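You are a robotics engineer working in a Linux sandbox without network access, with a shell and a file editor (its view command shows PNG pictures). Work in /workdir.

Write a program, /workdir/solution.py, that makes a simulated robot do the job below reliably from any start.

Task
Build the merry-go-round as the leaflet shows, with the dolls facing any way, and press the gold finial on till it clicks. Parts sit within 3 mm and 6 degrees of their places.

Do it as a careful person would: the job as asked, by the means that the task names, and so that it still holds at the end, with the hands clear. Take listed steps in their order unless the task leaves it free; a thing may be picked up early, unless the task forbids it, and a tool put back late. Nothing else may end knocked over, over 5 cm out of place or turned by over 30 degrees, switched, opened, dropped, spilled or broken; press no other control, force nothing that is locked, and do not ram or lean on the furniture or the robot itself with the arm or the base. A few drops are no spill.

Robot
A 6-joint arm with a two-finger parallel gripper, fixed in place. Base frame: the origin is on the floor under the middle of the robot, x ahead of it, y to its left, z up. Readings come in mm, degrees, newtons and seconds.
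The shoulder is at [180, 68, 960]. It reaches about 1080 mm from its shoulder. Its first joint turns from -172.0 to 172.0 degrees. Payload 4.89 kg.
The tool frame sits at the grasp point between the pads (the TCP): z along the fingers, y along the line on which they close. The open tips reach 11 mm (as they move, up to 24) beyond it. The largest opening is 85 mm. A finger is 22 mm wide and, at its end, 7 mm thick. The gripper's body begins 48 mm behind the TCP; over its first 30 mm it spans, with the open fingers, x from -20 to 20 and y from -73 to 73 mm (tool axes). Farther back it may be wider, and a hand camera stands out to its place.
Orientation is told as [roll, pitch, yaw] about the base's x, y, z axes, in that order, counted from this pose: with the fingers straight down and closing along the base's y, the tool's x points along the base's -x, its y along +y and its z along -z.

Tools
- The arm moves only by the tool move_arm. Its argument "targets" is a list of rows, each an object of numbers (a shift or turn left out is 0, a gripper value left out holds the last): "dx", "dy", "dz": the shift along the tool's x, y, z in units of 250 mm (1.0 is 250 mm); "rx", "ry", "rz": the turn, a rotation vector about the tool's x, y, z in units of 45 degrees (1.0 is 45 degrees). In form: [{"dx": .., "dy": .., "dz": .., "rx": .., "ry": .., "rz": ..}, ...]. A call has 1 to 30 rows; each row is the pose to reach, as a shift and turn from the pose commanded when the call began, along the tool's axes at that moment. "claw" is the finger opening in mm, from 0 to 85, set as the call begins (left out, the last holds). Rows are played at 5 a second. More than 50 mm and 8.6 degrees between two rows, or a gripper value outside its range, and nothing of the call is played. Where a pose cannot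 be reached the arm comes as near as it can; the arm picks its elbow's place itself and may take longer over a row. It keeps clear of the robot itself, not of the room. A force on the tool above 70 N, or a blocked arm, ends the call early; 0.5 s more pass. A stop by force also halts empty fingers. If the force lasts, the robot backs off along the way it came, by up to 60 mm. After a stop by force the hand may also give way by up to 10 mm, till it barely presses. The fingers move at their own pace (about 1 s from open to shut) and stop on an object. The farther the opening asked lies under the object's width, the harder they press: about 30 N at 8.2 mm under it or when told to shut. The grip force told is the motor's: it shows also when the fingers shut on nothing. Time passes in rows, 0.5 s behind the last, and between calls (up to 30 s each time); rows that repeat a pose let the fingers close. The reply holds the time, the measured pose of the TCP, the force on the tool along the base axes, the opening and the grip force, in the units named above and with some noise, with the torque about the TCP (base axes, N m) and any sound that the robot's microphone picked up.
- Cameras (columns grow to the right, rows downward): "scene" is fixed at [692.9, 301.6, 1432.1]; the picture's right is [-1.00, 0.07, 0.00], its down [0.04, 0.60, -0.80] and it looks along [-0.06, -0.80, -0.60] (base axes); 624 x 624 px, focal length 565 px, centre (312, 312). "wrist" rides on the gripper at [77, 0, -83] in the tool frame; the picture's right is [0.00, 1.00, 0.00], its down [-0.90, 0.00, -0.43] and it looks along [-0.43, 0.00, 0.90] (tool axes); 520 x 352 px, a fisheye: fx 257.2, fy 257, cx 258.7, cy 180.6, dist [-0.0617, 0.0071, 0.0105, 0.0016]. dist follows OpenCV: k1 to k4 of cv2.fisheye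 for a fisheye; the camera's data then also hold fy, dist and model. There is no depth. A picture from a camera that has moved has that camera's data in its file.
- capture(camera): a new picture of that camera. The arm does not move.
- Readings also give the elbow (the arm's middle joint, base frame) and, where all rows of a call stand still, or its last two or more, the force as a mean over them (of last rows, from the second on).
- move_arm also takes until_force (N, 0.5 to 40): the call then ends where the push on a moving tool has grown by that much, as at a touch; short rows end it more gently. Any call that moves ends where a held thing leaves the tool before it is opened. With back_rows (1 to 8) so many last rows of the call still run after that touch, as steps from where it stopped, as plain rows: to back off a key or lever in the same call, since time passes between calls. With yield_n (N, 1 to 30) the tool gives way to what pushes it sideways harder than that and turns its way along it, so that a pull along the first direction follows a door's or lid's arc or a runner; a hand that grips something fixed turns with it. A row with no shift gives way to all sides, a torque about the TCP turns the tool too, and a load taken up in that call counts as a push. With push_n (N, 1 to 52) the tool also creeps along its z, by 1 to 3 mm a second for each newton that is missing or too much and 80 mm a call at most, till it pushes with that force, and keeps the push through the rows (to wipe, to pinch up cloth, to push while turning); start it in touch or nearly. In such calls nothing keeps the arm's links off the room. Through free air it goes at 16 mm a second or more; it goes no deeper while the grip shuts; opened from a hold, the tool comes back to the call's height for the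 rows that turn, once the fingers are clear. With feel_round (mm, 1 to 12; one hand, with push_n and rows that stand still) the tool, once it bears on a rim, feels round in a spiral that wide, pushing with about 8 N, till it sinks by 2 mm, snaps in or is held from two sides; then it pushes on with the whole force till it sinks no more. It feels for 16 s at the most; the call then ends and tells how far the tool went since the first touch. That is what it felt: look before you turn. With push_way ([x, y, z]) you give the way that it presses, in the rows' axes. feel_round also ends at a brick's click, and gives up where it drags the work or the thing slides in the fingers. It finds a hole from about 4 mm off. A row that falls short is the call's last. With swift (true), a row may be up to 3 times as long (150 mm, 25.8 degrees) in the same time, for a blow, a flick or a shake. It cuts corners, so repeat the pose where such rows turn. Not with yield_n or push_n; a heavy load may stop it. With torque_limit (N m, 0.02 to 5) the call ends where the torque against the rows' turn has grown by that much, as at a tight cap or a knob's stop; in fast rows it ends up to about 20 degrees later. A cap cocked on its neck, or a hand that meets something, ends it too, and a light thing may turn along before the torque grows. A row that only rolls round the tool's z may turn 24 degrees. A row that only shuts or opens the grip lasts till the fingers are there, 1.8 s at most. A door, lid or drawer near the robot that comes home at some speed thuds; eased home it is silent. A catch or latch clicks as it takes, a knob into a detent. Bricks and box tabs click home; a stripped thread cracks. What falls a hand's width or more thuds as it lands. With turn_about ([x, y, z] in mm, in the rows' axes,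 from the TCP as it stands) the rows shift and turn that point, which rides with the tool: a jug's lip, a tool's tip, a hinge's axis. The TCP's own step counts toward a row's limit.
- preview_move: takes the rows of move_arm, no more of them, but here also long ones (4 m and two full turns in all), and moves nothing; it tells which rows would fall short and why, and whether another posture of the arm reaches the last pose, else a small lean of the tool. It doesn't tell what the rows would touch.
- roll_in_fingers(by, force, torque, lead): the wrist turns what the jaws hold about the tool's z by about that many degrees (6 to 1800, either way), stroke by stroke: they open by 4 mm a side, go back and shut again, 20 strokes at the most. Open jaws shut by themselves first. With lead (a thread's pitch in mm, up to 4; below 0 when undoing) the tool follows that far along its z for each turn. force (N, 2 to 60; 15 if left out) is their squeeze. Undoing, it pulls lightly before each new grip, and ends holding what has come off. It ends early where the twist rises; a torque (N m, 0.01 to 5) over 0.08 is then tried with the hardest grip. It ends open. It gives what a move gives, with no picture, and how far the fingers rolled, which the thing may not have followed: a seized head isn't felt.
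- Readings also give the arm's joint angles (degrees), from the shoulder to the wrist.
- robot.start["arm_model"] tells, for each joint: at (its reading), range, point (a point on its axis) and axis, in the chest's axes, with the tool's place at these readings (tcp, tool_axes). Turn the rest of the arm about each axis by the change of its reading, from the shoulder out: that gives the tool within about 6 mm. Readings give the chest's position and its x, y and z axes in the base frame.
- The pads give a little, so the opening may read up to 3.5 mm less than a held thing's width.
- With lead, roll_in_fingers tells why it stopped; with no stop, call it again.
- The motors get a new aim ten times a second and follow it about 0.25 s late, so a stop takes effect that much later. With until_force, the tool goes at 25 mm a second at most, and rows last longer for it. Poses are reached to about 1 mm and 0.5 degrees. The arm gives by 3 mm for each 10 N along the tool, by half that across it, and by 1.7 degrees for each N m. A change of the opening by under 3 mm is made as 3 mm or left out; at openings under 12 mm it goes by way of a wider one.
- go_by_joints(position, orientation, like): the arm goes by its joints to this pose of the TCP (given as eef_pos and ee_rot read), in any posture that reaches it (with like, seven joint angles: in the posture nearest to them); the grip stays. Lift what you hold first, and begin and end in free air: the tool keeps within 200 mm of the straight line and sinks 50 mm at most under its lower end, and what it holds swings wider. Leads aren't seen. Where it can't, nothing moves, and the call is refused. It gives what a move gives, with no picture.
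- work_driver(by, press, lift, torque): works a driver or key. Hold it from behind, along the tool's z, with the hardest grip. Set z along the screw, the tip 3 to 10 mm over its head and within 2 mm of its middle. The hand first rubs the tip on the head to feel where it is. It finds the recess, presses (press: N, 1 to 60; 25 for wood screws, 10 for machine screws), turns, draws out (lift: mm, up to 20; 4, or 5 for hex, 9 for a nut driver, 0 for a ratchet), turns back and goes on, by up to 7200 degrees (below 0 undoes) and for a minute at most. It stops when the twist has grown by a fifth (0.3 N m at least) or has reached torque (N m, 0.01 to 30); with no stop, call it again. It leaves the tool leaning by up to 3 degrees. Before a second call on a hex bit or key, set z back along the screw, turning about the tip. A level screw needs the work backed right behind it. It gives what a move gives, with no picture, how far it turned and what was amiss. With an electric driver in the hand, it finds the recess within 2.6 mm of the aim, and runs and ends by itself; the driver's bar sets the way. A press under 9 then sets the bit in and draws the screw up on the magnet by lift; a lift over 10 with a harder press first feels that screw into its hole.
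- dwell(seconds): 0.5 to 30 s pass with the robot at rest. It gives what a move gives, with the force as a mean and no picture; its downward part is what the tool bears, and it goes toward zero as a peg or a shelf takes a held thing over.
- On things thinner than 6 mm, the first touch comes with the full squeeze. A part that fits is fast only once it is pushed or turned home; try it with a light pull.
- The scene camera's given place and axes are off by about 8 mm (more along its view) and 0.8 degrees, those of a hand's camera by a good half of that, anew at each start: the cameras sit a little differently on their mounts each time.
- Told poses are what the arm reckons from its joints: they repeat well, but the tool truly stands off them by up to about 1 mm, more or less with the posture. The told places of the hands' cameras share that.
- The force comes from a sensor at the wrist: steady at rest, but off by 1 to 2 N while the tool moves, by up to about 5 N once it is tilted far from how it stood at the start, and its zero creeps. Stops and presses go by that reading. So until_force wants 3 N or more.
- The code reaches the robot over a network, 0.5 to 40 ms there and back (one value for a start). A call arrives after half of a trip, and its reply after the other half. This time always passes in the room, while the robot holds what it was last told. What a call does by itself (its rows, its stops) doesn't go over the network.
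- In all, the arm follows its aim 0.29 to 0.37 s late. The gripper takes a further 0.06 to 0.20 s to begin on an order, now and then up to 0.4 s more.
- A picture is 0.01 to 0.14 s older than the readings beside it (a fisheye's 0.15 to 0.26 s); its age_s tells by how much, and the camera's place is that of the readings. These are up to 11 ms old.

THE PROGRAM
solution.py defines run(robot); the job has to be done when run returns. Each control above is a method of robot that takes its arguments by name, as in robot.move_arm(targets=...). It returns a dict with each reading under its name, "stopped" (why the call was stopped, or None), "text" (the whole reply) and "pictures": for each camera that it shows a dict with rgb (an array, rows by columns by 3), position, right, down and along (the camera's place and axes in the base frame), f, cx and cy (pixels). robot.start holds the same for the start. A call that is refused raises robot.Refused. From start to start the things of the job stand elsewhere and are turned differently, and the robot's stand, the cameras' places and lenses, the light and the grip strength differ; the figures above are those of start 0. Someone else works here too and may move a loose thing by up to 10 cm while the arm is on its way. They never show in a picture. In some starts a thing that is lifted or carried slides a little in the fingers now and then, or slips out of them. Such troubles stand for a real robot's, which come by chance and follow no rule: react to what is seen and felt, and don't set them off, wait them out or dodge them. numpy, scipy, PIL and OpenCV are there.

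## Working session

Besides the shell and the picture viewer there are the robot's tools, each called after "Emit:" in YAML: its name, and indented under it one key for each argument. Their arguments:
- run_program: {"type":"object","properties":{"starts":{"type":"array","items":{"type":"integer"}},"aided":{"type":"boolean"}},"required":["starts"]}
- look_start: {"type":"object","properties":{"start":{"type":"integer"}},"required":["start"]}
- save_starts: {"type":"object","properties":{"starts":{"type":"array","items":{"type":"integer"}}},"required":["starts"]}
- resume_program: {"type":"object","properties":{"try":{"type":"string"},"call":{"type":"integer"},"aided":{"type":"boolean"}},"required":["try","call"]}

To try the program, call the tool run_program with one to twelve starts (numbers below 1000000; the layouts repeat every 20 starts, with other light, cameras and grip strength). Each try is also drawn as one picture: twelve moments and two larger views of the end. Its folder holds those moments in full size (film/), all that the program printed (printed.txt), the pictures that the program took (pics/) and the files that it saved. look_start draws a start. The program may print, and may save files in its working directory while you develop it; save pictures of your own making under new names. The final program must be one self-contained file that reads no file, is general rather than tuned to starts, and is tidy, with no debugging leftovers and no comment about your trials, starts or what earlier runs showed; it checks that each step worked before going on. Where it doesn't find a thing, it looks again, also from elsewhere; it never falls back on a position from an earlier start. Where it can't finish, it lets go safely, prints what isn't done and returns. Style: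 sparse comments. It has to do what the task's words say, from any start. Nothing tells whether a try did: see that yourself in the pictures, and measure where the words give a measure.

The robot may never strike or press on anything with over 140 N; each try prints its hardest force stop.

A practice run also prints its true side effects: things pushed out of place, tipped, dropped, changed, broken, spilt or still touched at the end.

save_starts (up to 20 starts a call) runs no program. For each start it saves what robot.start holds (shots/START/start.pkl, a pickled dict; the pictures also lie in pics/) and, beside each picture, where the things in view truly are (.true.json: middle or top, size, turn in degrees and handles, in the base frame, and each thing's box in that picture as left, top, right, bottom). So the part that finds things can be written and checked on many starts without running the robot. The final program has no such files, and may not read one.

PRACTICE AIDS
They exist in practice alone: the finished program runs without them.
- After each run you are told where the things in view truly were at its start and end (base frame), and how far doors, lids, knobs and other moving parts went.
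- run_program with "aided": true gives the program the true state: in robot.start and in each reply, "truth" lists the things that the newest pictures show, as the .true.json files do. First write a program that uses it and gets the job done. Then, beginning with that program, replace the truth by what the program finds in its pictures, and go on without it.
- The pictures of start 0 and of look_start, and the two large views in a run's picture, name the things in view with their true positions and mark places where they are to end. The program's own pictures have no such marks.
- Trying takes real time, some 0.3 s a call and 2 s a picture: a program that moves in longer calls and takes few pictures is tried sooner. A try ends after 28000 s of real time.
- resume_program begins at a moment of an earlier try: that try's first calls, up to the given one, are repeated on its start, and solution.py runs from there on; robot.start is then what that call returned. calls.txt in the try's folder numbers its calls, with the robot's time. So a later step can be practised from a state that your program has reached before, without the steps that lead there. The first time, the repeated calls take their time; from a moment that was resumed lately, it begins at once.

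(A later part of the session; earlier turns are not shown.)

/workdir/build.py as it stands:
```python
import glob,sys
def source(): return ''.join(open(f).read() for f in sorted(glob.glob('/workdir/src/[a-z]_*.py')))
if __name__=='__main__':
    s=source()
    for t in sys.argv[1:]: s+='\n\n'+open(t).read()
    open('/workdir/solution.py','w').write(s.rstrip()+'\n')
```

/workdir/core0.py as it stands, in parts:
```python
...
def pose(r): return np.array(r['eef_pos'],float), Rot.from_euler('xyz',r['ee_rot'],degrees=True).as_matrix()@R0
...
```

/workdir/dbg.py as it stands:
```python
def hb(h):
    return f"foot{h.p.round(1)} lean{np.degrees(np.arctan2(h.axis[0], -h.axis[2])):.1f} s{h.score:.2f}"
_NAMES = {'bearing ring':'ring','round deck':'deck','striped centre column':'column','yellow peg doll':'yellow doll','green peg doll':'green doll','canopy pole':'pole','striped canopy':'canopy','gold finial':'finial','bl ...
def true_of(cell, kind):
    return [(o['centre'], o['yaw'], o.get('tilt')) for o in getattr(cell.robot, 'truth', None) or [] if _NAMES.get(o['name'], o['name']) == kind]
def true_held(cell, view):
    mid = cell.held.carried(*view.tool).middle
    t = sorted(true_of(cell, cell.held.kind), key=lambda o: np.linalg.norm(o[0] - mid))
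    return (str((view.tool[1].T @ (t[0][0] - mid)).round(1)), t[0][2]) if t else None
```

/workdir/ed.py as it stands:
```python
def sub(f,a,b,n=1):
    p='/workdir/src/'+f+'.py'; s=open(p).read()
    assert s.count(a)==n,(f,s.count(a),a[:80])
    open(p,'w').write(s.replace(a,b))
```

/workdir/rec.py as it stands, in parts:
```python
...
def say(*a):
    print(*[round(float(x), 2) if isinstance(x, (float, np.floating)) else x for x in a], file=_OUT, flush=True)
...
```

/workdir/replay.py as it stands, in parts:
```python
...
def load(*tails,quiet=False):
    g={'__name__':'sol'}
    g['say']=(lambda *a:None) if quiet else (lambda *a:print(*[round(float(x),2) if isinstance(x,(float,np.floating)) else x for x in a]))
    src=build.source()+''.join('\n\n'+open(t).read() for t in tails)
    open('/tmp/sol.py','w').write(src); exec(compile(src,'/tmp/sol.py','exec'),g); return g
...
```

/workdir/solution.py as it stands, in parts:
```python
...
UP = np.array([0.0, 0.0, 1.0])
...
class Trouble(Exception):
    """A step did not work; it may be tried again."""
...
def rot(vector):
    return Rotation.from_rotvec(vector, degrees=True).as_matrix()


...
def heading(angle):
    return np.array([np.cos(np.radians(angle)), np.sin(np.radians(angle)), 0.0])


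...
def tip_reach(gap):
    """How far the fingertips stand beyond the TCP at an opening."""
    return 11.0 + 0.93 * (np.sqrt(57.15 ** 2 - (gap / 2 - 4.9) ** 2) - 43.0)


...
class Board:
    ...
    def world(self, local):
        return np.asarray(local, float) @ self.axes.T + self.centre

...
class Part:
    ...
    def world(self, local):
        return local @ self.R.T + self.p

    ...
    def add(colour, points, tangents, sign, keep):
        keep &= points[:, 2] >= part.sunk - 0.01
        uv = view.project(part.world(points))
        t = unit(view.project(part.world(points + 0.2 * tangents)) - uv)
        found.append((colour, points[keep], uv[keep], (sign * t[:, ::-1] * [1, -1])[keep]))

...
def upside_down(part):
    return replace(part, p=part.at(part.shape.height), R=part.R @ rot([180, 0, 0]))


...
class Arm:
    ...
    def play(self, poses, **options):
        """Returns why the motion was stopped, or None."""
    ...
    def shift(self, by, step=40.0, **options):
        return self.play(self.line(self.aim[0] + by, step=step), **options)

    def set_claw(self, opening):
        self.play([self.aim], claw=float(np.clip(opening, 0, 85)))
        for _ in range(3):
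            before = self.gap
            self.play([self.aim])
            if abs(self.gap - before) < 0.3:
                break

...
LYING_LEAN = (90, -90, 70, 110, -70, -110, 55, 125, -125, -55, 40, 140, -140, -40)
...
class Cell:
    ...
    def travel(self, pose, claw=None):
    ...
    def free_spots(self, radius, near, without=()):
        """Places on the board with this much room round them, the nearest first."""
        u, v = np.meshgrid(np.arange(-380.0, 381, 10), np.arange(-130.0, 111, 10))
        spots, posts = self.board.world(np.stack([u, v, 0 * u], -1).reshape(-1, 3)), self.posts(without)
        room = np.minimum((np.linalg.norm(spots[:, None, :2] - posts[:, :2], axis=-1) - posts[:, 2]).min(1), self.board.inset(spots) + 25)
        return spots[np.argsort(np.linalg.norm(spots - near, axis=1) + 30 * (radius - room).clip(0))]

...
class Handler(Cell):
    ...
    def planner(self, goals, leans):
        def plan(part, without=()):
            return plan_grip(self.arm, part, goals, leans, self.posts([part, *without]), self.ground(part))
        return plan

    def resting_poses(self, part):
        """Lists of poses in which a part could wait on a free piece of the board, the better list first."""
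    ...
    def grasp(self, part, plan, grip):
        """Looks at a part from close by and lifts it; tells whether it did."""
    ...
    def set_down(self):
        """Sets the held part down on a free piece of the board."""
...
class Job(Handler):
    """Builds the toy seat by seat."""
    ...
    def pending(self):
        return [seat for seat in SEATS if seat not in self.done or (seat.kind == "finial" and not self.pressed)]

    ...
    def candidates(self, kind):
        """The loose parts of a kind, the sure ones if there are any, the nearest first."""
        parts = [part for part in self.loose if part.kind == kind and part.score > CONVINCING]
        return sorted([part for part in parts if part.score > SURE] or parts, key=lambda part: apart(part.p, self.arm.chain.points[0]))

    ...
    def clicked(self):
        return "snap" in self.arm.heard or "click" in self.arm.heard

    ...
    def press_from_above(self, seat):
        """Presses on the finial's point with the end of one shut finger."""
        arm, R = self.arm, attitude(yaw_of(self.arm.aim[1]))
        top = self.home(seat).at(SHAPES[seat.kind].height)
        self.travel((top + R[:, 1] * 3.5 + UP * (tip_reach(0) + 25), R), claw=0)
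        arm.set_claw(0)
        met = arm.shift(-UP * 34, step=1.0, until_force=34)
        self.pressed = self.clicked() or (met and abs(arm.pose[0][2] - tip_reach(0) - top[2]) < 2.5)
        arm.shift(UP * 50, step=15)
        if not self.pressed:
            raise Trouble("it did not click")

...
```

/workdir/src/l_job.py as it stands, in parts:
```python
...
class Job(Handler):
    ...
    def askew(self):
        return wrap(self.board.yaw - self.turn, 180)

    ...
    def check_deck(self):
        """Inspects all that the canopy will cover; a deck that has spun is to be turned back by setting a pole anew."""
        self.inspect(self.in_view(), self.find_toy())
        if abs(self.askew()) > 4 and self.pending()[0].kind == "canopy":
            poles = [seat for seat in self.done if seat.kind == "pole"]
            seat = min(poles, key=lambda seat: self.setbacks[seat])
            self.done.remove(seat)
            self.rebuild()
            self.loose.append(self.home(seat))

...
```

```bash
cd /workdir; cat > /tmp/e4.py <<'E'
from ed import sub
sub('l_job','''        met = arm.shift(-UP * 34, step=1.0, until_force=34)
        self.pressed = self.clicked() or (met and abs(arm.pose[0][2] - tip_reach(0) - top[2]) < 2.5)
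''','''        met = arm.shift(-UP * 42, step=1.0, until_force=34)
        self.pressed = self.clicked() or (met and -5 < arm.pose[0][2] - tip_reach(0) - top[2] < 0.5)
''')
sub('l_job','''        if abs(self.askew()) > 4 and self.pending()[0].kind == "canopy":
            poles = [seat for seat in self.done if seat.kind == "pole"]
            seat = min(poles, key=lambda seat: self.setbacks[seat])
''','''        poles = [seat for seat in self.done if seat.kind == "pole" and self.setbacks[seat] < 3]
        if poles and abs(self.askew()) > 4 and self.pending()[0].kind == "canopy":
            seat = min(poles, key=lambda seat: self.setbacks[seat])
''')
E
./py /tmp/e4.py; cat > x6.py <<'E'
_run6 = run
def run(robot):
    k = int(abs(robot.start["eef_pos"][0]) * 10) % 3
    say("TEST", k)
    did = set()
    insert, release = Job.insert, Job.release
    def insert6(self, seat):
        arm = self.arm
        self.seat6 = seat
        if seat.kind == "pole" and seat.angle in ((135, 315), (45,), (225,))[k] and seat not in did:
            did.add(seat)
            spot = self.free_spots(70, self.board.world([-220, 0, 0]))[0]
            R = rot(heading(40 * k + seat.angle) * 20) @ arm.aim[1]
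            self.seat6 = None
            self.travel((spot + UP * 8 - R @ self.held.p, R))
            arm.set_claw(60)
            raise Trouble("TEST drop")
        if k == 1 and seat.kind == "blue tub" and seat.angle == 90 and seat not in did:
            did.add(seat)
            self.seat6 = None
            self.set_down()
            rest = self.resting_poses
            for stage in (0, 1):
                self.resting_poses = lambda part: [rest(part)[1]] if stage == 0 else [[upside_down(g) for g in rest(part)[0]]]
                part = self.loose[-1] if self.loose[-1].kind == seat.kind else self.candidates(seat.kind)[0]
                plan = self.planner(self.resting_poses(part)[0], (45, 56, -45, -56, 64) if stage == 0 else LYING_LEAN)
                grip = plan(part)
                say("TEST flip", stage, bool(grip))
                if not grip or not self.grasp(part, plan, grip):
                    break
                self.set_down()
            del self.resting_poses
            raise Trouble("TEST flipped")
        return insert(self, seat)
    def release6(self, rise):
        seat, arm = getattr(self, "seat6", None), self.arm
        self.seat6 = None
        spin = seat and {(0, "yellow doll", 0): 35, (1, "pole", 315): -20, (2, "red tub", 180): -55, (2, "pole", 315): 30}.get((k, seat.kind, seat.angle))
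        if spin and (seat, 1) not in did and seat in self.done:
            did.add((seat, 1))
            p, R = arm.aim
            turns = [rot(UP * spin * share) for share in np.linspace(0, 1, abs(spin) // 2)[1:]]
            say("TEST spin", spin, arm.play([(self.centre + turn @ (p - self.centre), turn @ R) for turn in turns], until_force=8))
        release(self, rise)
    Job.insert, Job.release = insert6, release6
    _run6(robot)
E
python3 build.py dbg.py x6.py rec.py && cp solution.py snap/018.py && python3 -m py_compile solution.py && ./py - <<'E'
import pickle
for s in (45,47,49,50,60,62,63,71,72,74,76,77):
    L=pickle.load(open(f'runs/017_start{s}/replies.pkl','rb')); print(s,int(abs(L[0][2]['eef_pos'][0])*10)%3,end=' | ')
E
```

```text
45 1 | 47 2 | 49 1 | 50 0 | 60 2 | 62 0 | 63 2 | 71 2 | 72 2 | 74 2 | 76 0 | 77 2 | 
```

Emit:
run_program:
  starts: [45,49,50,60,62,63,76,78]
  aided: true

```text
start 45: the program ran to its end; ended at 3111 s after 1480 calls; force stops 0; side effects: none; picture: runs/018_start45/film.png
truly, at the start (base frame, mm): bearing ring middle [378.0, -902.0, 752.0], turned -135.0 degrees; round deck middle [771.0, -424.0, 764.0], turned -135.0 degrees; striped centre column middle [208.0, -684.0, 776.0], turned 54.0 degrees; red tub middle [615.0, -263.0, 759.0], turned -101.0 degrees; yellow peg doll middle [634.0, -687.0, 776.0], turned -1.0 degrees; canopy pole middle [831.0, -265.0, 790.0], turned -135.0 degrees; blue tub middle [720.0, -239.0, 759.0], turned 125.0 degrees; green peg doll middle [535.0, -687.0, 776.0], turned 6.0 degrees; canopy pole middle [863.0, -297.0, 790.0], turned -135.0 degrees; red tub middle [662.0, -335.0, 759.0], turned 106.0 degrees; yellow peg doll middle [361.0, -669.0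, 776.0], turned -81.0 degrees; canopy pole middle [894.0, -329.0, 790.0], turned -135.0 degrees; blue tub middle [549.0, -415.0, 759.0], turned 28.0 degrees; green peg doll middle [282.0, -712.0, 776.0], turned -11.0 degrees; canopy pole middle [926.0, -361.0, 790.0], turned -135.0 degrees; striped canopy middle [440.0, -772.0, 773.0], turned 133.0 degrees
truly, at the end (base frame, mm): round deck middle [602.0, -579.0, 790.0], turned -135.0 degrees; striped centre column middle [602.0, -579.0, 834.0], turned 105.0 degrees; red tub middle [465.0, -498.0, 759.0], turned -140.0 degrees; yellow peg doll middle [634.0, -687.0, 776.0], turned -1.0 degrees; canopy pole middle [831.0, -265.0, 790.0], turned -135.0 degrees; blue tub middle [720.0, -239.0, 759.0], turned 125.0 degrees; green peg doll middle [535.0, -687.0, 776.0], turned 6.0 degrees; red tub middle [465.0, -497.0, 781.0], turned 78.0 degrees; yellow peg doll middle [361.0, -669.0, 776.0], turned -81.0 degrees; blue tub middle [549.0, -415.0, 759.0], turned 28.0 degrees; green peg doll middle [282.0, -712.0, 776.0], turned -11.0 degrees; striped canopy middle [440.0, -772.0, 773.0], turned 133.0 degrees; blue collar middle [247.0, -807.0, 753.0], turned -167.0 degrees; gold finial middle [197.0, -756.0, 761.0], turned 52.0 degrees; grey project board middle [569.0, -548.0, 752.0], turned -135.0 degrees; merry-go-round plinth middle [601.0, -580.0, 837.0], turned -135.0 degrees
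red tub: it could not be taken
The red tub was felt to go home and is seen nowhere else.
red tub: it has slid in the fingers
The red tub was felt to go home and is seen nowhere else.
red tub: it could not be taken
red tub: it could not be taken
red tub: it could not be taken
The red tub was felt to go home and is seen nowhere else.
red tub: it could not be taken
red tub: it could not be taken
Stopped: the red tub could not be fitted.
The hand could not draw back: there is no free way to the next pose.
Not done: red tub, blue tub, blue tub, yellow doll, yellow doll, green doll, green doll, pole, pole, pole, pole, canopy, collar, finial.

start 49: the program ran to its end; ended at 5596 s after 3282 calls; force stops 0; side effects: none; picture: runs/018_start49/film.png
truly, at the start (base frame, mm): bearing ring middle [172.0, -773.0, 749.0], turned 51.0 degrees; round deck middle [710.0, -366.0, 764.0], turned -42.0 degrees; striped centre column middle [218.0, -675.0, 776.0], turned -147.0 degrees; red tub middle [726.0, -135.0, 759.0], turned -72.0 degrees; yellow peg doll middle [327.0, -559.0, 776.0], turned -133.0 degrees; canopy pole middle [760.0, -195.0, 790.0], turned -135.0 degrees; blue tub middle [665.0, -210.0, 759.0], turned -141.0 degrees; green peg doll middle [281.0, -576.0, 776.0], turned 55.0 degrees; canopy pole middle [792.0, -226.0, 790.0], turned -135.0 degrees; red tub middle [580.0, -241.0, 759.0], turned -135.0 degrees; yellow peg doll middle [443.0, -420.0, 776.0], turned -146.0 degrees; canopy pole middle [824.0, -258.0, 790.0], turned -135.0 degrees; blue tub middle [508.0, -347.0, 759.0], turned 178.0 degrees; green peg doll middle [266.0, -742.0, 776.0], turned 171.0 degrees; canopy pole middle [856.0, -290.0, 790.0], turned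 -135.0 degrees; striped canopy middle [401.0, -663.0, 773.0], turned 140.0 degrees
truly, at the end (base frame, mm): round deck middle [660.0, -641.0, 786.0], turned -48.0 degrees; striped centre column middle [662.0, -643.0, 831.0], turned -108.0 degrees; red tub middle [703.0, -604.0, 791.0], turned -110.0 degrees; yellow peg doll middle [442.0, -421.0, 776.0], turned 100.0 degrees; canopy pole middle [760.0, -195.0, 790.0], turned -135.0 degrees; blue tub middle [699.0, -683.0, 788.0], turned -60.0 degrees; green peg doll middle [285.0, -580.0, 776.0], turned 55.0 degrees; canopy pole middle [792.0, -227.0, 790.0], turned -135.0 degrees; red tub middle [620.0, -679.0, 791.0], turned 179.0 degrees; yellow peg doll middle [621.0, -681.0, 813.0], turned 51.0 degrees; canopy pole middle [824.0, -259.0, 790.0], turned -135.0 degrees; blue tub middle [624.0, -600.0, 795.0], turned -65.0 degrees; green peg doll middle [266.0, -742.0, 776.0], turned 171.0 degrees; canopy pole middle [856.0, -291.0, 790.0], turned -135.0 degrees; striped canopy middle [401.0, -663.0, 773.0], turned 140.0 degrees; blue collar middle [114.0, -639.0, 753.0], turned 135.0 degrees
ring: it has slid in the fingers
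blue tub: TEST flipped
blue tub: it has slid in the fingers
blue tub: it does not go home
blue tub: it does not go home
The column was felt to go home and is seen nowhere else.
yellow doll: it does not go home
The blue tub was felt to go home and is seen nowhere else.
The column was felt to go home and is seen nowhere else.
yellow doll: the deck is not where it was
yellow doll: it does not go home
yellow doll: it does not go home
The blue tub was felt to go home and is seen nowhere else.
yellow doll: the deck is not where it was
The blue tub was felt to go home and is seen nowhere else.
yellow doll: it does not go home
The blue tub was felt to go home and is seen nowhere else.
yellow doll: the deck is not where it was
The yellow doll was felt to go home and is seen nowhere else.
yellow doll: it could not be taken
yellow doll: it could not be taken
yellow doll: it could not be taken
yellow doll: it could not be taken
yellow doll: it could not be taken
yellow doll: it could not be taken
yellow doll: it could not be taken
yellow doll: it could not be taken
Stopped: the yellow doll could not be fitted.
Not done: yellow doll, green doll, green doll, pole, pole, pole, pole, canopy, collar, finial.

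start 50: the program ran to its end; ended at 1570 s after 1119 calls; force stops 0; side effects: none; picture: runs/018_start50/film.png
truly, at the start (base frame, mm): bearing ring middle [487.0, -851.0, 752.0], turned 108.0 degrees; round deck middle [841.0, -354.0, 764.0], turned -135.0 degrees; striped centre column middle [309.0, -687.0, 776.0], turned -46.0 degrees; red tub middle [653.0, -205.0, 756.0], turned 173.0 degrees; yellow peg doll middle [547.0, -429.0, 776.0], turned -63.0 degrees; canopy pole middle [902.0, -194.0, 790.0], turned -135.0 degrees; blue tub middle [803.0, -209.0, 759.0], turned -63.0 degrees; green peg doll middle [499.0, -513.0, 776.0], turned -129.0 degrees; canopy pole middle [933.0, -226.0, 790.0], turned -135.0 degrees; red tub middle [721.0, -240.0, 759.0], turned -135.0 degrees; yellow peg doll middle [365.0, -590.0, 776.0], turned -135.0 degrees; canopy pole middle [965.0, -258.0, 790.0], turned -135.0 degrees; blue tub middle [614.0, -385.0, 759.0], turned 25.0 degrees; green peg doll middle [360.0, -655.0, 776.0], turned 15.0 degrees; canopy pole middle [997.0, -290.0, 790.0], turned -135.0 degrees; striped canopy middle [513.0, -682.0, 773.0], turned -135.0 degrees
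truly, at the end (base frame, mm): round deck middle [587.0, -687.0, 790.0], turned -104.0 degrees; striped centre column middle [587.0, -687.0, 834.0], turned 67.0 degrees; red tub middle [575.0, -742.0, 795.0], turned 147.0 degrees; yellow peg doll middle [576.0, -742.0, 817.0], turned -33.0 degrees; canopy pole middle [901.0, -195.0, 790.0], turned -135.0 degrees; blue tub middle [534.0, -674.0, 795.0], turned -91.0 degrees; green peg doll middle [499.0, -514.0, 776.0], turned -128.0 degrees; canopy pole middle [933.0, -227.0, 790.0], turned -135.0 degrees; red tub middle [601.0, -633.0, 795.0], turned 17.0 degrees; yellow peg doll middle [365.0, -590.0, 776.0], turned -135.0 degrees; canopy pole middle [965.0, -259.0, 790.0], turned -135.0 degrees; blue tub middle [641.0, -700.0, 795.0], turned 31.0 degrees; green peg doll middle [360.0, -656.0, 776.0], turned 15.0 degrees; canopy pole middle [997.0, -290.0, 790.0], turned -135.0 degrees; striped canopy middle [449.0, -776.0, 773.0], turned -132.0 degrees; blue collar middle [218.0, -673.0, 750.0], turned -141.0 degrees
red tub: the fingers did not close on it
red tub: it does not go home
red tub: it does not go home
blue tub: it does not go home
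yellow doll: there is no free way to the next pose
yellow doll: there is no free way to the next pose
yellow doll: there is no free way to the next pose
yellow doll: there is no free way to the next pose
yellow doll: there is no free way to the next pose
yellow doll: there is no free way to the next pose
yellow doll: there is no free way to the next pose
yellow doll: there is no free way to the next pose
Stopped: the yellow doll could not be fitted.
The hand could not draw back: there is no free way to the next pose.
Not done: yellow doll, green doll, green doll, pole, pole, pole, pole, canopy, collar, finial.

start 60: the program ran to its end; ended at 3679 s after 1831 calls; force stops 0; side effects: none; picture: runs/018_start60/film.png
truly, at the start (base frame, mm): bearing ring middle [490.0, -858.0, 752.0], turned 162.0 degrees; round deck middle [841.0, -354.0, 764.0], turned -135.0 degrees; striped centre column middle [274.0, -746.0, 768.0], turned -176.0 degrees; red tub middle [691.0, -210.0, 759.0], turned 145.0 degrees; yellow peg doll middle [389.0, -621.0, 776.0], turned -158.0 degrees; canopy pole middle [902.0, -194.0, 790.0], turned -135.0 degrees; blue tub middle [774.0, -187.0, 759.0], turned -135.0 degrees; green peg doll middle [471.0, -495.0, 776.0], turned -152.0 degrees; canopy pole middle [933.0, -226.0, 790.0], turned -135.0 degrees; red tub middle [742.0, -267.0, 759.0], turned 126.0 degrees; yellow peg doll middle [458.0, -567.0, 776.0], turned -150.0 degrees; canopy pole middle [965.0, -258.0, 790.0], turned -135.0 degrees; blue tub middle [528.0, -433.0, 759.0], turned -92.0 degrees; green peg doll middle [417.0, -771.0, 776.0], turned -27.0 degrees; canopy pole middle [997.0, -290.0, 790.0], turned -135.0 degrees; striped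 canopy middle [513.0, -682.0, 773.0], turned -135.0 degrees
truly, at the end (base frame, mm): round deck middle [740.0, -575.0, 790.0], turned -135.0 degrees; striped centre column middle [740.0, -575.0, 834.0], turned -136.0 degrees; red tub middle [699.0, -614.0, 795.0], turned 139.0 degrees; yellow peg doll middle [779.0, -535.0, 817.0], turned -115.0 degrees; canopy pole middle [902.0, -195.0, 790.0], turned -135.0 degrees; blue tub middle [701.0, -535.0, 795.0], turned -125.0 degrees; green peg doll middle [584.0, -423.0, 776.0], turned -105.0 degrees; canopy pole middle [934.0, -227.0, 790.0], turned -135.0 degrees; red tub middle [779.0, -535.0, 795.0], turned -121.0 degrees; yellow peg doll middle [699.0, -614.0, 817.0], turned 163.0 degrees; canopy pole middle [965.0, -259.0, 790.0], turned -135.0 degrees; blue tub middle [779.0, -614.0, 795.0], turned -28.0 degrees; green peg doll middle [417.0, -771.0, 776.0], turned -27.0 degrees; canopy pole middle [997.0, -290.0, 790.0], turned -135.0 degrees; striped canopy middle [513.0, -683.0, 773.0], turned -135.0 degrees; blue collar middle [380.0, -743.0, 753.0], turned 113.0 degrees
blue tub: it does not go home
green doll: it could not be taken
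green doll: it could not be taken
green doll: it could not be taken
green doll: it could not be taken
green doll: it could not be taken
green doll: it could not be taken
green doll: it could not be taken
green doll: it could not be taken
Stopped: the green doll could not be fitted.
Not done: green doll, green doll, pole, pole, pole, pole, canopy, collar, finial.

start 62: the program ran to its end; ended at 978 s after 566 calls; force stops 0; side effects: none; picture: runs/018_start62/film.png
truly, at the start (base frame, mm): bearing ring middle [272.0, -866.0, 752.0], turned -135.0 degrees; round deck middle [650.0, -415.0, 764.0], turned -24.0 degrees; striped centre column middle [219.0, -789.0, 776.0], turned -43.0 degrees; red tub middle [857.0, -276.0, 755.0], turned 86.0 degrees; yellow peg doll middle [351.0, -525.0, 776.0], turned 4.0 degrees; canopy pole middle [725.0, -230.0, 790.0], turned -135.0 degrees; blue tub middle [597.0, -223.0, 759.0], turned -135.0 degrees; green peg doll middle [413.0, -461.0, 776.0], turned 32.0 degrees; canopy pole middle [757.0, -262.0, 790.0], turned -135.0 degrees; red tub middle [568.0, -279.0, 759.0], turned 129.0 degrees; yellow peg doll middle [204.0, -675.0, 776.0], turned 85.0 degrees; canopy pole middle [788.0, -294.0, 790.0], turned -135.0 degrees; blue tub middle [461.0, -372.0, 759.0], turned -22.0 degrees; green peg doll middle [81.0, -664.0, 776.0], turned 78.0 degrees; canopy pole middle [820.0, -325.0, 790.0], turned -135.0 degrees; striped canopy middle [336.0, -718.0, 773.0], turned -135.0 degrees
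truly, at the end (base frame, mm): round deck middle [495.0, -544.0, 790.0], turned -45.0 degrees; yellow peg doll middle [456.0, -585.0, 817.0], turned 22.0 degrees; canopy pole middle [419.0, -545.0, 820.0], turned -13.0 degrees; blue tub middle [456.0, -505.0, 795.0], turned 100.0 degrees; red tub middle [456.0, -585.0, 795.0], turned 106.0 degrees; canopy pole middle [495.0, -621.0, 820.0], turned 10.0 degrees; green peg doll middle [455.0, -506.0, 817.0], turned 97.0 degrees; canopy pole middle [494.0, -468.0, 820.0], turned 59.0 degrees; striped canopy middle [495.0, -544.0, 880.0], turned -135.0 degrees; blue collar middle [495.0, -544.0, 910.0], turned -122.0 degrees; gold finial middle [495.0, -544.0, 933.0], turned -139.0 degrees; grey project board middle [463.0, -513.0, 752.0], turned -135.0 degrees; merry-go-round plinth middle [495.0, -544.0, 837.0], turned -135.0 degrees
pole: TEST drop
pole: it has slid in the fingers
pole: TEST drop
The merry-go-round is built.

start 63: the program ran to its end; ended at 293 s after 160 calls; force stops 0; side effects: none; picture: runs/018_start63/film.png
truly, at the start (base frame, mm): bearing ring middle [55.0, -573.0, 752.0], turned -74.0 degrees; round deck middle [647.0, -255.0, 764.0], turned -157.0 degrees; striped centre column middle [100.0, -641.0, 768.0], turned -39.0 degrees; red tub middle [631.0, -14.0, 759.0], turned -121.0 degrees; yellow peg doll middle [226.0, -469.0, 776.0], turned -34.0 degrees; canopy pole middle [725.0, -88.0, 790.0], turned -135.0 degrees; blue tub middle [598.0, -81.0, 759.0], turned -135.0 degrees; green peg doll middle [202.0, -529.0, 776.0], turned 69.0 degrees; canopy pole middle [757.0, -120.0, 790.0], turned -135.0 degrees; red tub middle [544.0, -134.0, 759.0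], turned -135.0 degrees; yellow peg doll middle [450.0, -512.0, 776.0], turned -165.0 degrees; canopy pole middle [788.0, -152.0, 790.0], turned -135.0 degrees; blue tub middle [399.0, -304.0, 759.0], turned -80.0 degrees; green peg doll middle [134.0, -669.0, 768.0], turned -129.0 degrees; canopy pole middle [820.0, -184.0, 790.0], turned -135.0 degrees; striped canopy middle [336.0, -576.0, 773.0], turned -135.0 degrees
truly, at the end (base frame, mm): round deck middle [495.0, -405.0, 790.0], turned 172.0 degrees; striped centre column middle [495.0, -405.0, 834.0], turned -68.0 degrees; red tub middle [551.0, -413.0, 795.0], turned 118.0 degrees; yellow peg doll middle [226.0, -469.0, 776.0], turned -34.0 degrees; canopy pole middle [725.0, -88.0, 790.0], turned -135.0 degrees; blue tub middle [598.0, -81.0, 759.0], turned -135.0 degrees; green peg doll middle [202.0, -529.0, 776.0], turned 69.0 degrees; canopy pole middle [757.0, -120.0, 790.0], turned -135.0 degrees; red tub middle [440.0, -397.0, 795.0], turned 157.0 degrees; yellow peg doll middle [450.0, -512.0, 776.0], turned -165.0 degrees; canopy pole middle [788.0, -152.0, 790.0], turned -135.0 degrees; blue tub middle [399.0, -304.0, 759.0], turned -80.0 degrees; green peg doll middle [134.0, -669.0, 768.0], turned -129.0 degrees; canopy pole middle [820.0, -184.0, 790.0], turned -135.0 degrees; striped canopy middle [336.0, -576.0, 773.0], turned -135.0 degrees; blue collar middle [143.0, -543.0, 753.0], turned -131.0 degrees
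blue tub: there is no free way to the next pose
blue tub: there is no free way to the next pose
blue tub: there is no free way to the next pose
blue tub: there is no free way to the next pose
blue tub: there is no free way to the next pose
blue tub: there is no free way to the next pose
blue tub: there is no free way to the next pose
blue tub: there is no free way to the next pose
Stopped: the blue tub could not be fitted.
The hand could not draw back: there is no free way to the next pose.
Not done: blue tub, blue tub, yellow doll, yellow doll, green doll, green doll, pole, pole, pole, pole, canopy, collar, finial.

start 76: the program ran to its end; ended at 926 s after 556 calls; force stops 0; side effects: none; picture: runs/018_start76/film.png
truly, at the start (base frame, mm): bearing ring middle [210.0, -725.0, 752.0], turned -137.0 degrees; round deck middle [667.0, -217.0, 764.0], turned 58.0 degrees; striped centre column middle [136.0, -700.0, 754.0], turned 136.0 degrees; red tub middle [798.0, -85.0, 757.0], turned -33.0 degrees; yellow peg doll middle [431.0, -267.0, 776.0], turned -138.0 degrees; canopy pole middle [725.0, -89.0, 790.0], turned -135.0 degrees; blue tub middle [597.0, -81.0, 759.0], turned -135.0 degrees; green peg doll middle [323.0, -383.0, 776.0], turned -86.0 degrees; canopy pole middle [757.0, -120.0, 790.0], turned -135.0 degrees; red tub middle [544.0, -134.0, 759.0], turned -135.0 degrees; yellow peg doll middle [188.0, -484.0, 776.0], turned -135.0 degrees; canopy pole middle [788.0, -152.0, 790.0], turned -135.0 degrees; blue tub middle [491.0, -187.0, 759.0], turned -135.0 degrees; green peg doll middle [83.0, -556.0, 776.0], turned -130.0 degrees; canopy pole middle [820.0, -184.0, 790.0], turned -135.0 degrees; striped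 canopy middle [381.0, -551.0, 773.0], turned -139.0 degrees
truly, at the end (base frame, mm): round deck middle [495.0, -403.0, 790.0], turned 45.0 degrees; yellow peg doll middle [456.0, -443.0, 817.0], turned -101.0 degrees; canopy pole middle [419.0, -404.0, 820.0], turned -91.0 degrees; blue tub middle [455.0, -364.0, 795.0], turned -170.0 degrees; red tub middle [456.0, -443.0, 795.0], turned -173.0 degrees; canopy pole middle [495.0, -479.0, 820.0], turned -178.0 degrees; green peg doll middle [454.0, -364.0, 817.0], turned 85.0 degrees; canopy pole middle [494.0, -327.0, 820.0], turned 59.0 degrees; striped canopy middle [495.0, -403.0, 880.0], turned -135.0 degrees; blue collar middle [495.0, -403.0, 910.0], turned -140.0 degrees; gold finial middle [494.0, -403.0, 933.0], turned -109.0 degrees; grey project board middle [463.0, -371.0, 752.0], turned -135.0 degrees; merry-go-round plinth middle [494.0, -403.0, 837.0], turned -135.0 degrees
pole: TEST drop
pole: it has slid in the fingers
pole: TEST drop
collar: it has slid in the fingers
The merry-go-round is built.

start 78: the program ran to its end; ended at 799 s after 486 calls; force stops 0; side effects: merry doll0 on the floor; picture: runs/018_start78/film.png
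truly, at the start (base frame, mm): bearing ring middle [272.0, -866.0, 752.0], turned -135.0 degrees; round deck middle [665.0, -389.0, 764.0], turned -135.0 degrees; striped centre column middle [117.0, -634.0, 776.0], turned -74.0 degrees; red tub middle [828.0, -262.0, 758.0], turned 91.0 degrees; yellow peg doll middle [315.0, -547.0, 776.0], turned -100.0 degrees; canopy pole middle [725.0, -230.0, 790.0], turned -135.0 degrees; blue tub middle [620.0, -216.0, 759.0], turned 54.0 degrees; green peg doll middle [428.0, -418.0, 776.0], turned -95.0 degrees; canopy pole middle [757.0, -262.0, 790.0], turned -135.0 degrees; red tub middle [573.0, -287.0, 759.0], turned -163.0 degrees; yellow peg doll middle [337.0, -504.0, 776.0], turned -152.0 degrees; canopy pole middle [788.0, -293.0, 790.0], turned -135.0 degrees; blue tub middle [470.0, -352.0, 759.0], turned 30.0 degrees; green peg doll middle [208.0, -840.0, 776.0], turned 141.0 degrees; canopy pole middle [820.0, -325.0, 790.0], turned -135.0 degrees; striped canopy middle [336.0, -718.0, 773.0], turned -135.0 degrees
truly, at the end (base frame, mm): round deck middle [206.0, -591.0, 790.0], turned -41.0 degrees; striped centre column middle [206.0, -591.0, 834.0], turned 109.0 degrees; red tub middle [238.0, -573.0, 801.0], turned 29.0 degrees; yellow peg doll middle [222.0, -713.0, 11.0], turned 60.0 degrees; canopy pole middle [725.0, -230.0, 790.0], turned -135.0 degrees; blue tub middle [620.0, -216.0, 759.0], turned 54.0 degrees; green peg doll middle [428.0, -418.0, 776.0], turned -95.0 degrees; canopy pole middle [757.0, -262.0, 790.0], turned -135.0 degrees; red tub middle [248.0, -627.0, 795.0], turned -95.0 degrees; yellow peg doll middle [336.0, -504.0, 776.0], turned -155.0 degrees; canopy pole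 middle [788.0, -294.0, 790.0], turned -135.0 degrees; blue tub middle [469.0, -353.0, 759.0], turned 30.0 degrees; green peg doll middle [208.0, -841.0, 776.0], turned 141.0 degrees; canopy pole middle [820.0, -326.0, 790.0], turned -135.0 degrees; striped canopy middle [303.0, -758.0, 773.0], turned -128.0 degrees; blue collar middle [118.0, -759.0, 753.0], turned -176.0 degrees
red tub: it has slid in the fingers
red tub: it does not go home
red tub: the toy is not to be seen
red tub: the toy is not to be seen
red tub: the toy is not to be seen
red tub: the toy is not to be seen
red tub: the toy is not to be seen
red tub: the toy is not to be seen
Stopped: the red tub could not be fitted.
Not done: red tub, blue tub, blue tub, yellow doll, yellow doll, green doll, green doll, pole, pole, pole, pole, canopy, collar, finial.
```

```bash
cd /workdir; ls; ls runs | tail -30; wc -l src/*
```

```text
__pycache__
audit.py
build.py
cal.pkl
core0.py
dbg.py
dev.py
dims.py
dry.py
ds.py
ed.py
mont.py
pics
py
rec.py
replay.py
runs
shots
snap
solution.py
src
st.py
start0
state.pkl
t_cover.py
t_fin.py
t_find.py
t_grip.py
t_held.py
t_lean.py
t_moved.py
t_peck.py
t_plan.py
t_slide.py
t_slip.py
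t_yellow.py
trace.txt
v
vis0.py
x1.py
x2.py
x3.py
x3b.py
x4.py
x5.py
x6.py
016_start49
016_start50
016_start53
016_start55
016_start58
016_start59
016_start60
016_start61
016_start64
016_start68
017_start45
017_start47
017_start49
017_start50
017_start60
017_start62
017_start63
017_start71
017_start72
017_start74
017_start76
017_start77
018_start45
018_start49
018_start50
018_start60
018_start62
018_start63
018_start76
018_start78
    73 src/a_base.py
   124 src/b_view.py
    39 src/c_hand.py
   117 src/d_board.py
   283 src/e_parts.py
    76 src/f_room.py
   189 src/g_find.py
   171 src/h_arm.py
   154 src/i_grip.py
   245 src/j_cell.py
   176 src/k_hands.py
   376 src/l_job.py
  2023 total
```

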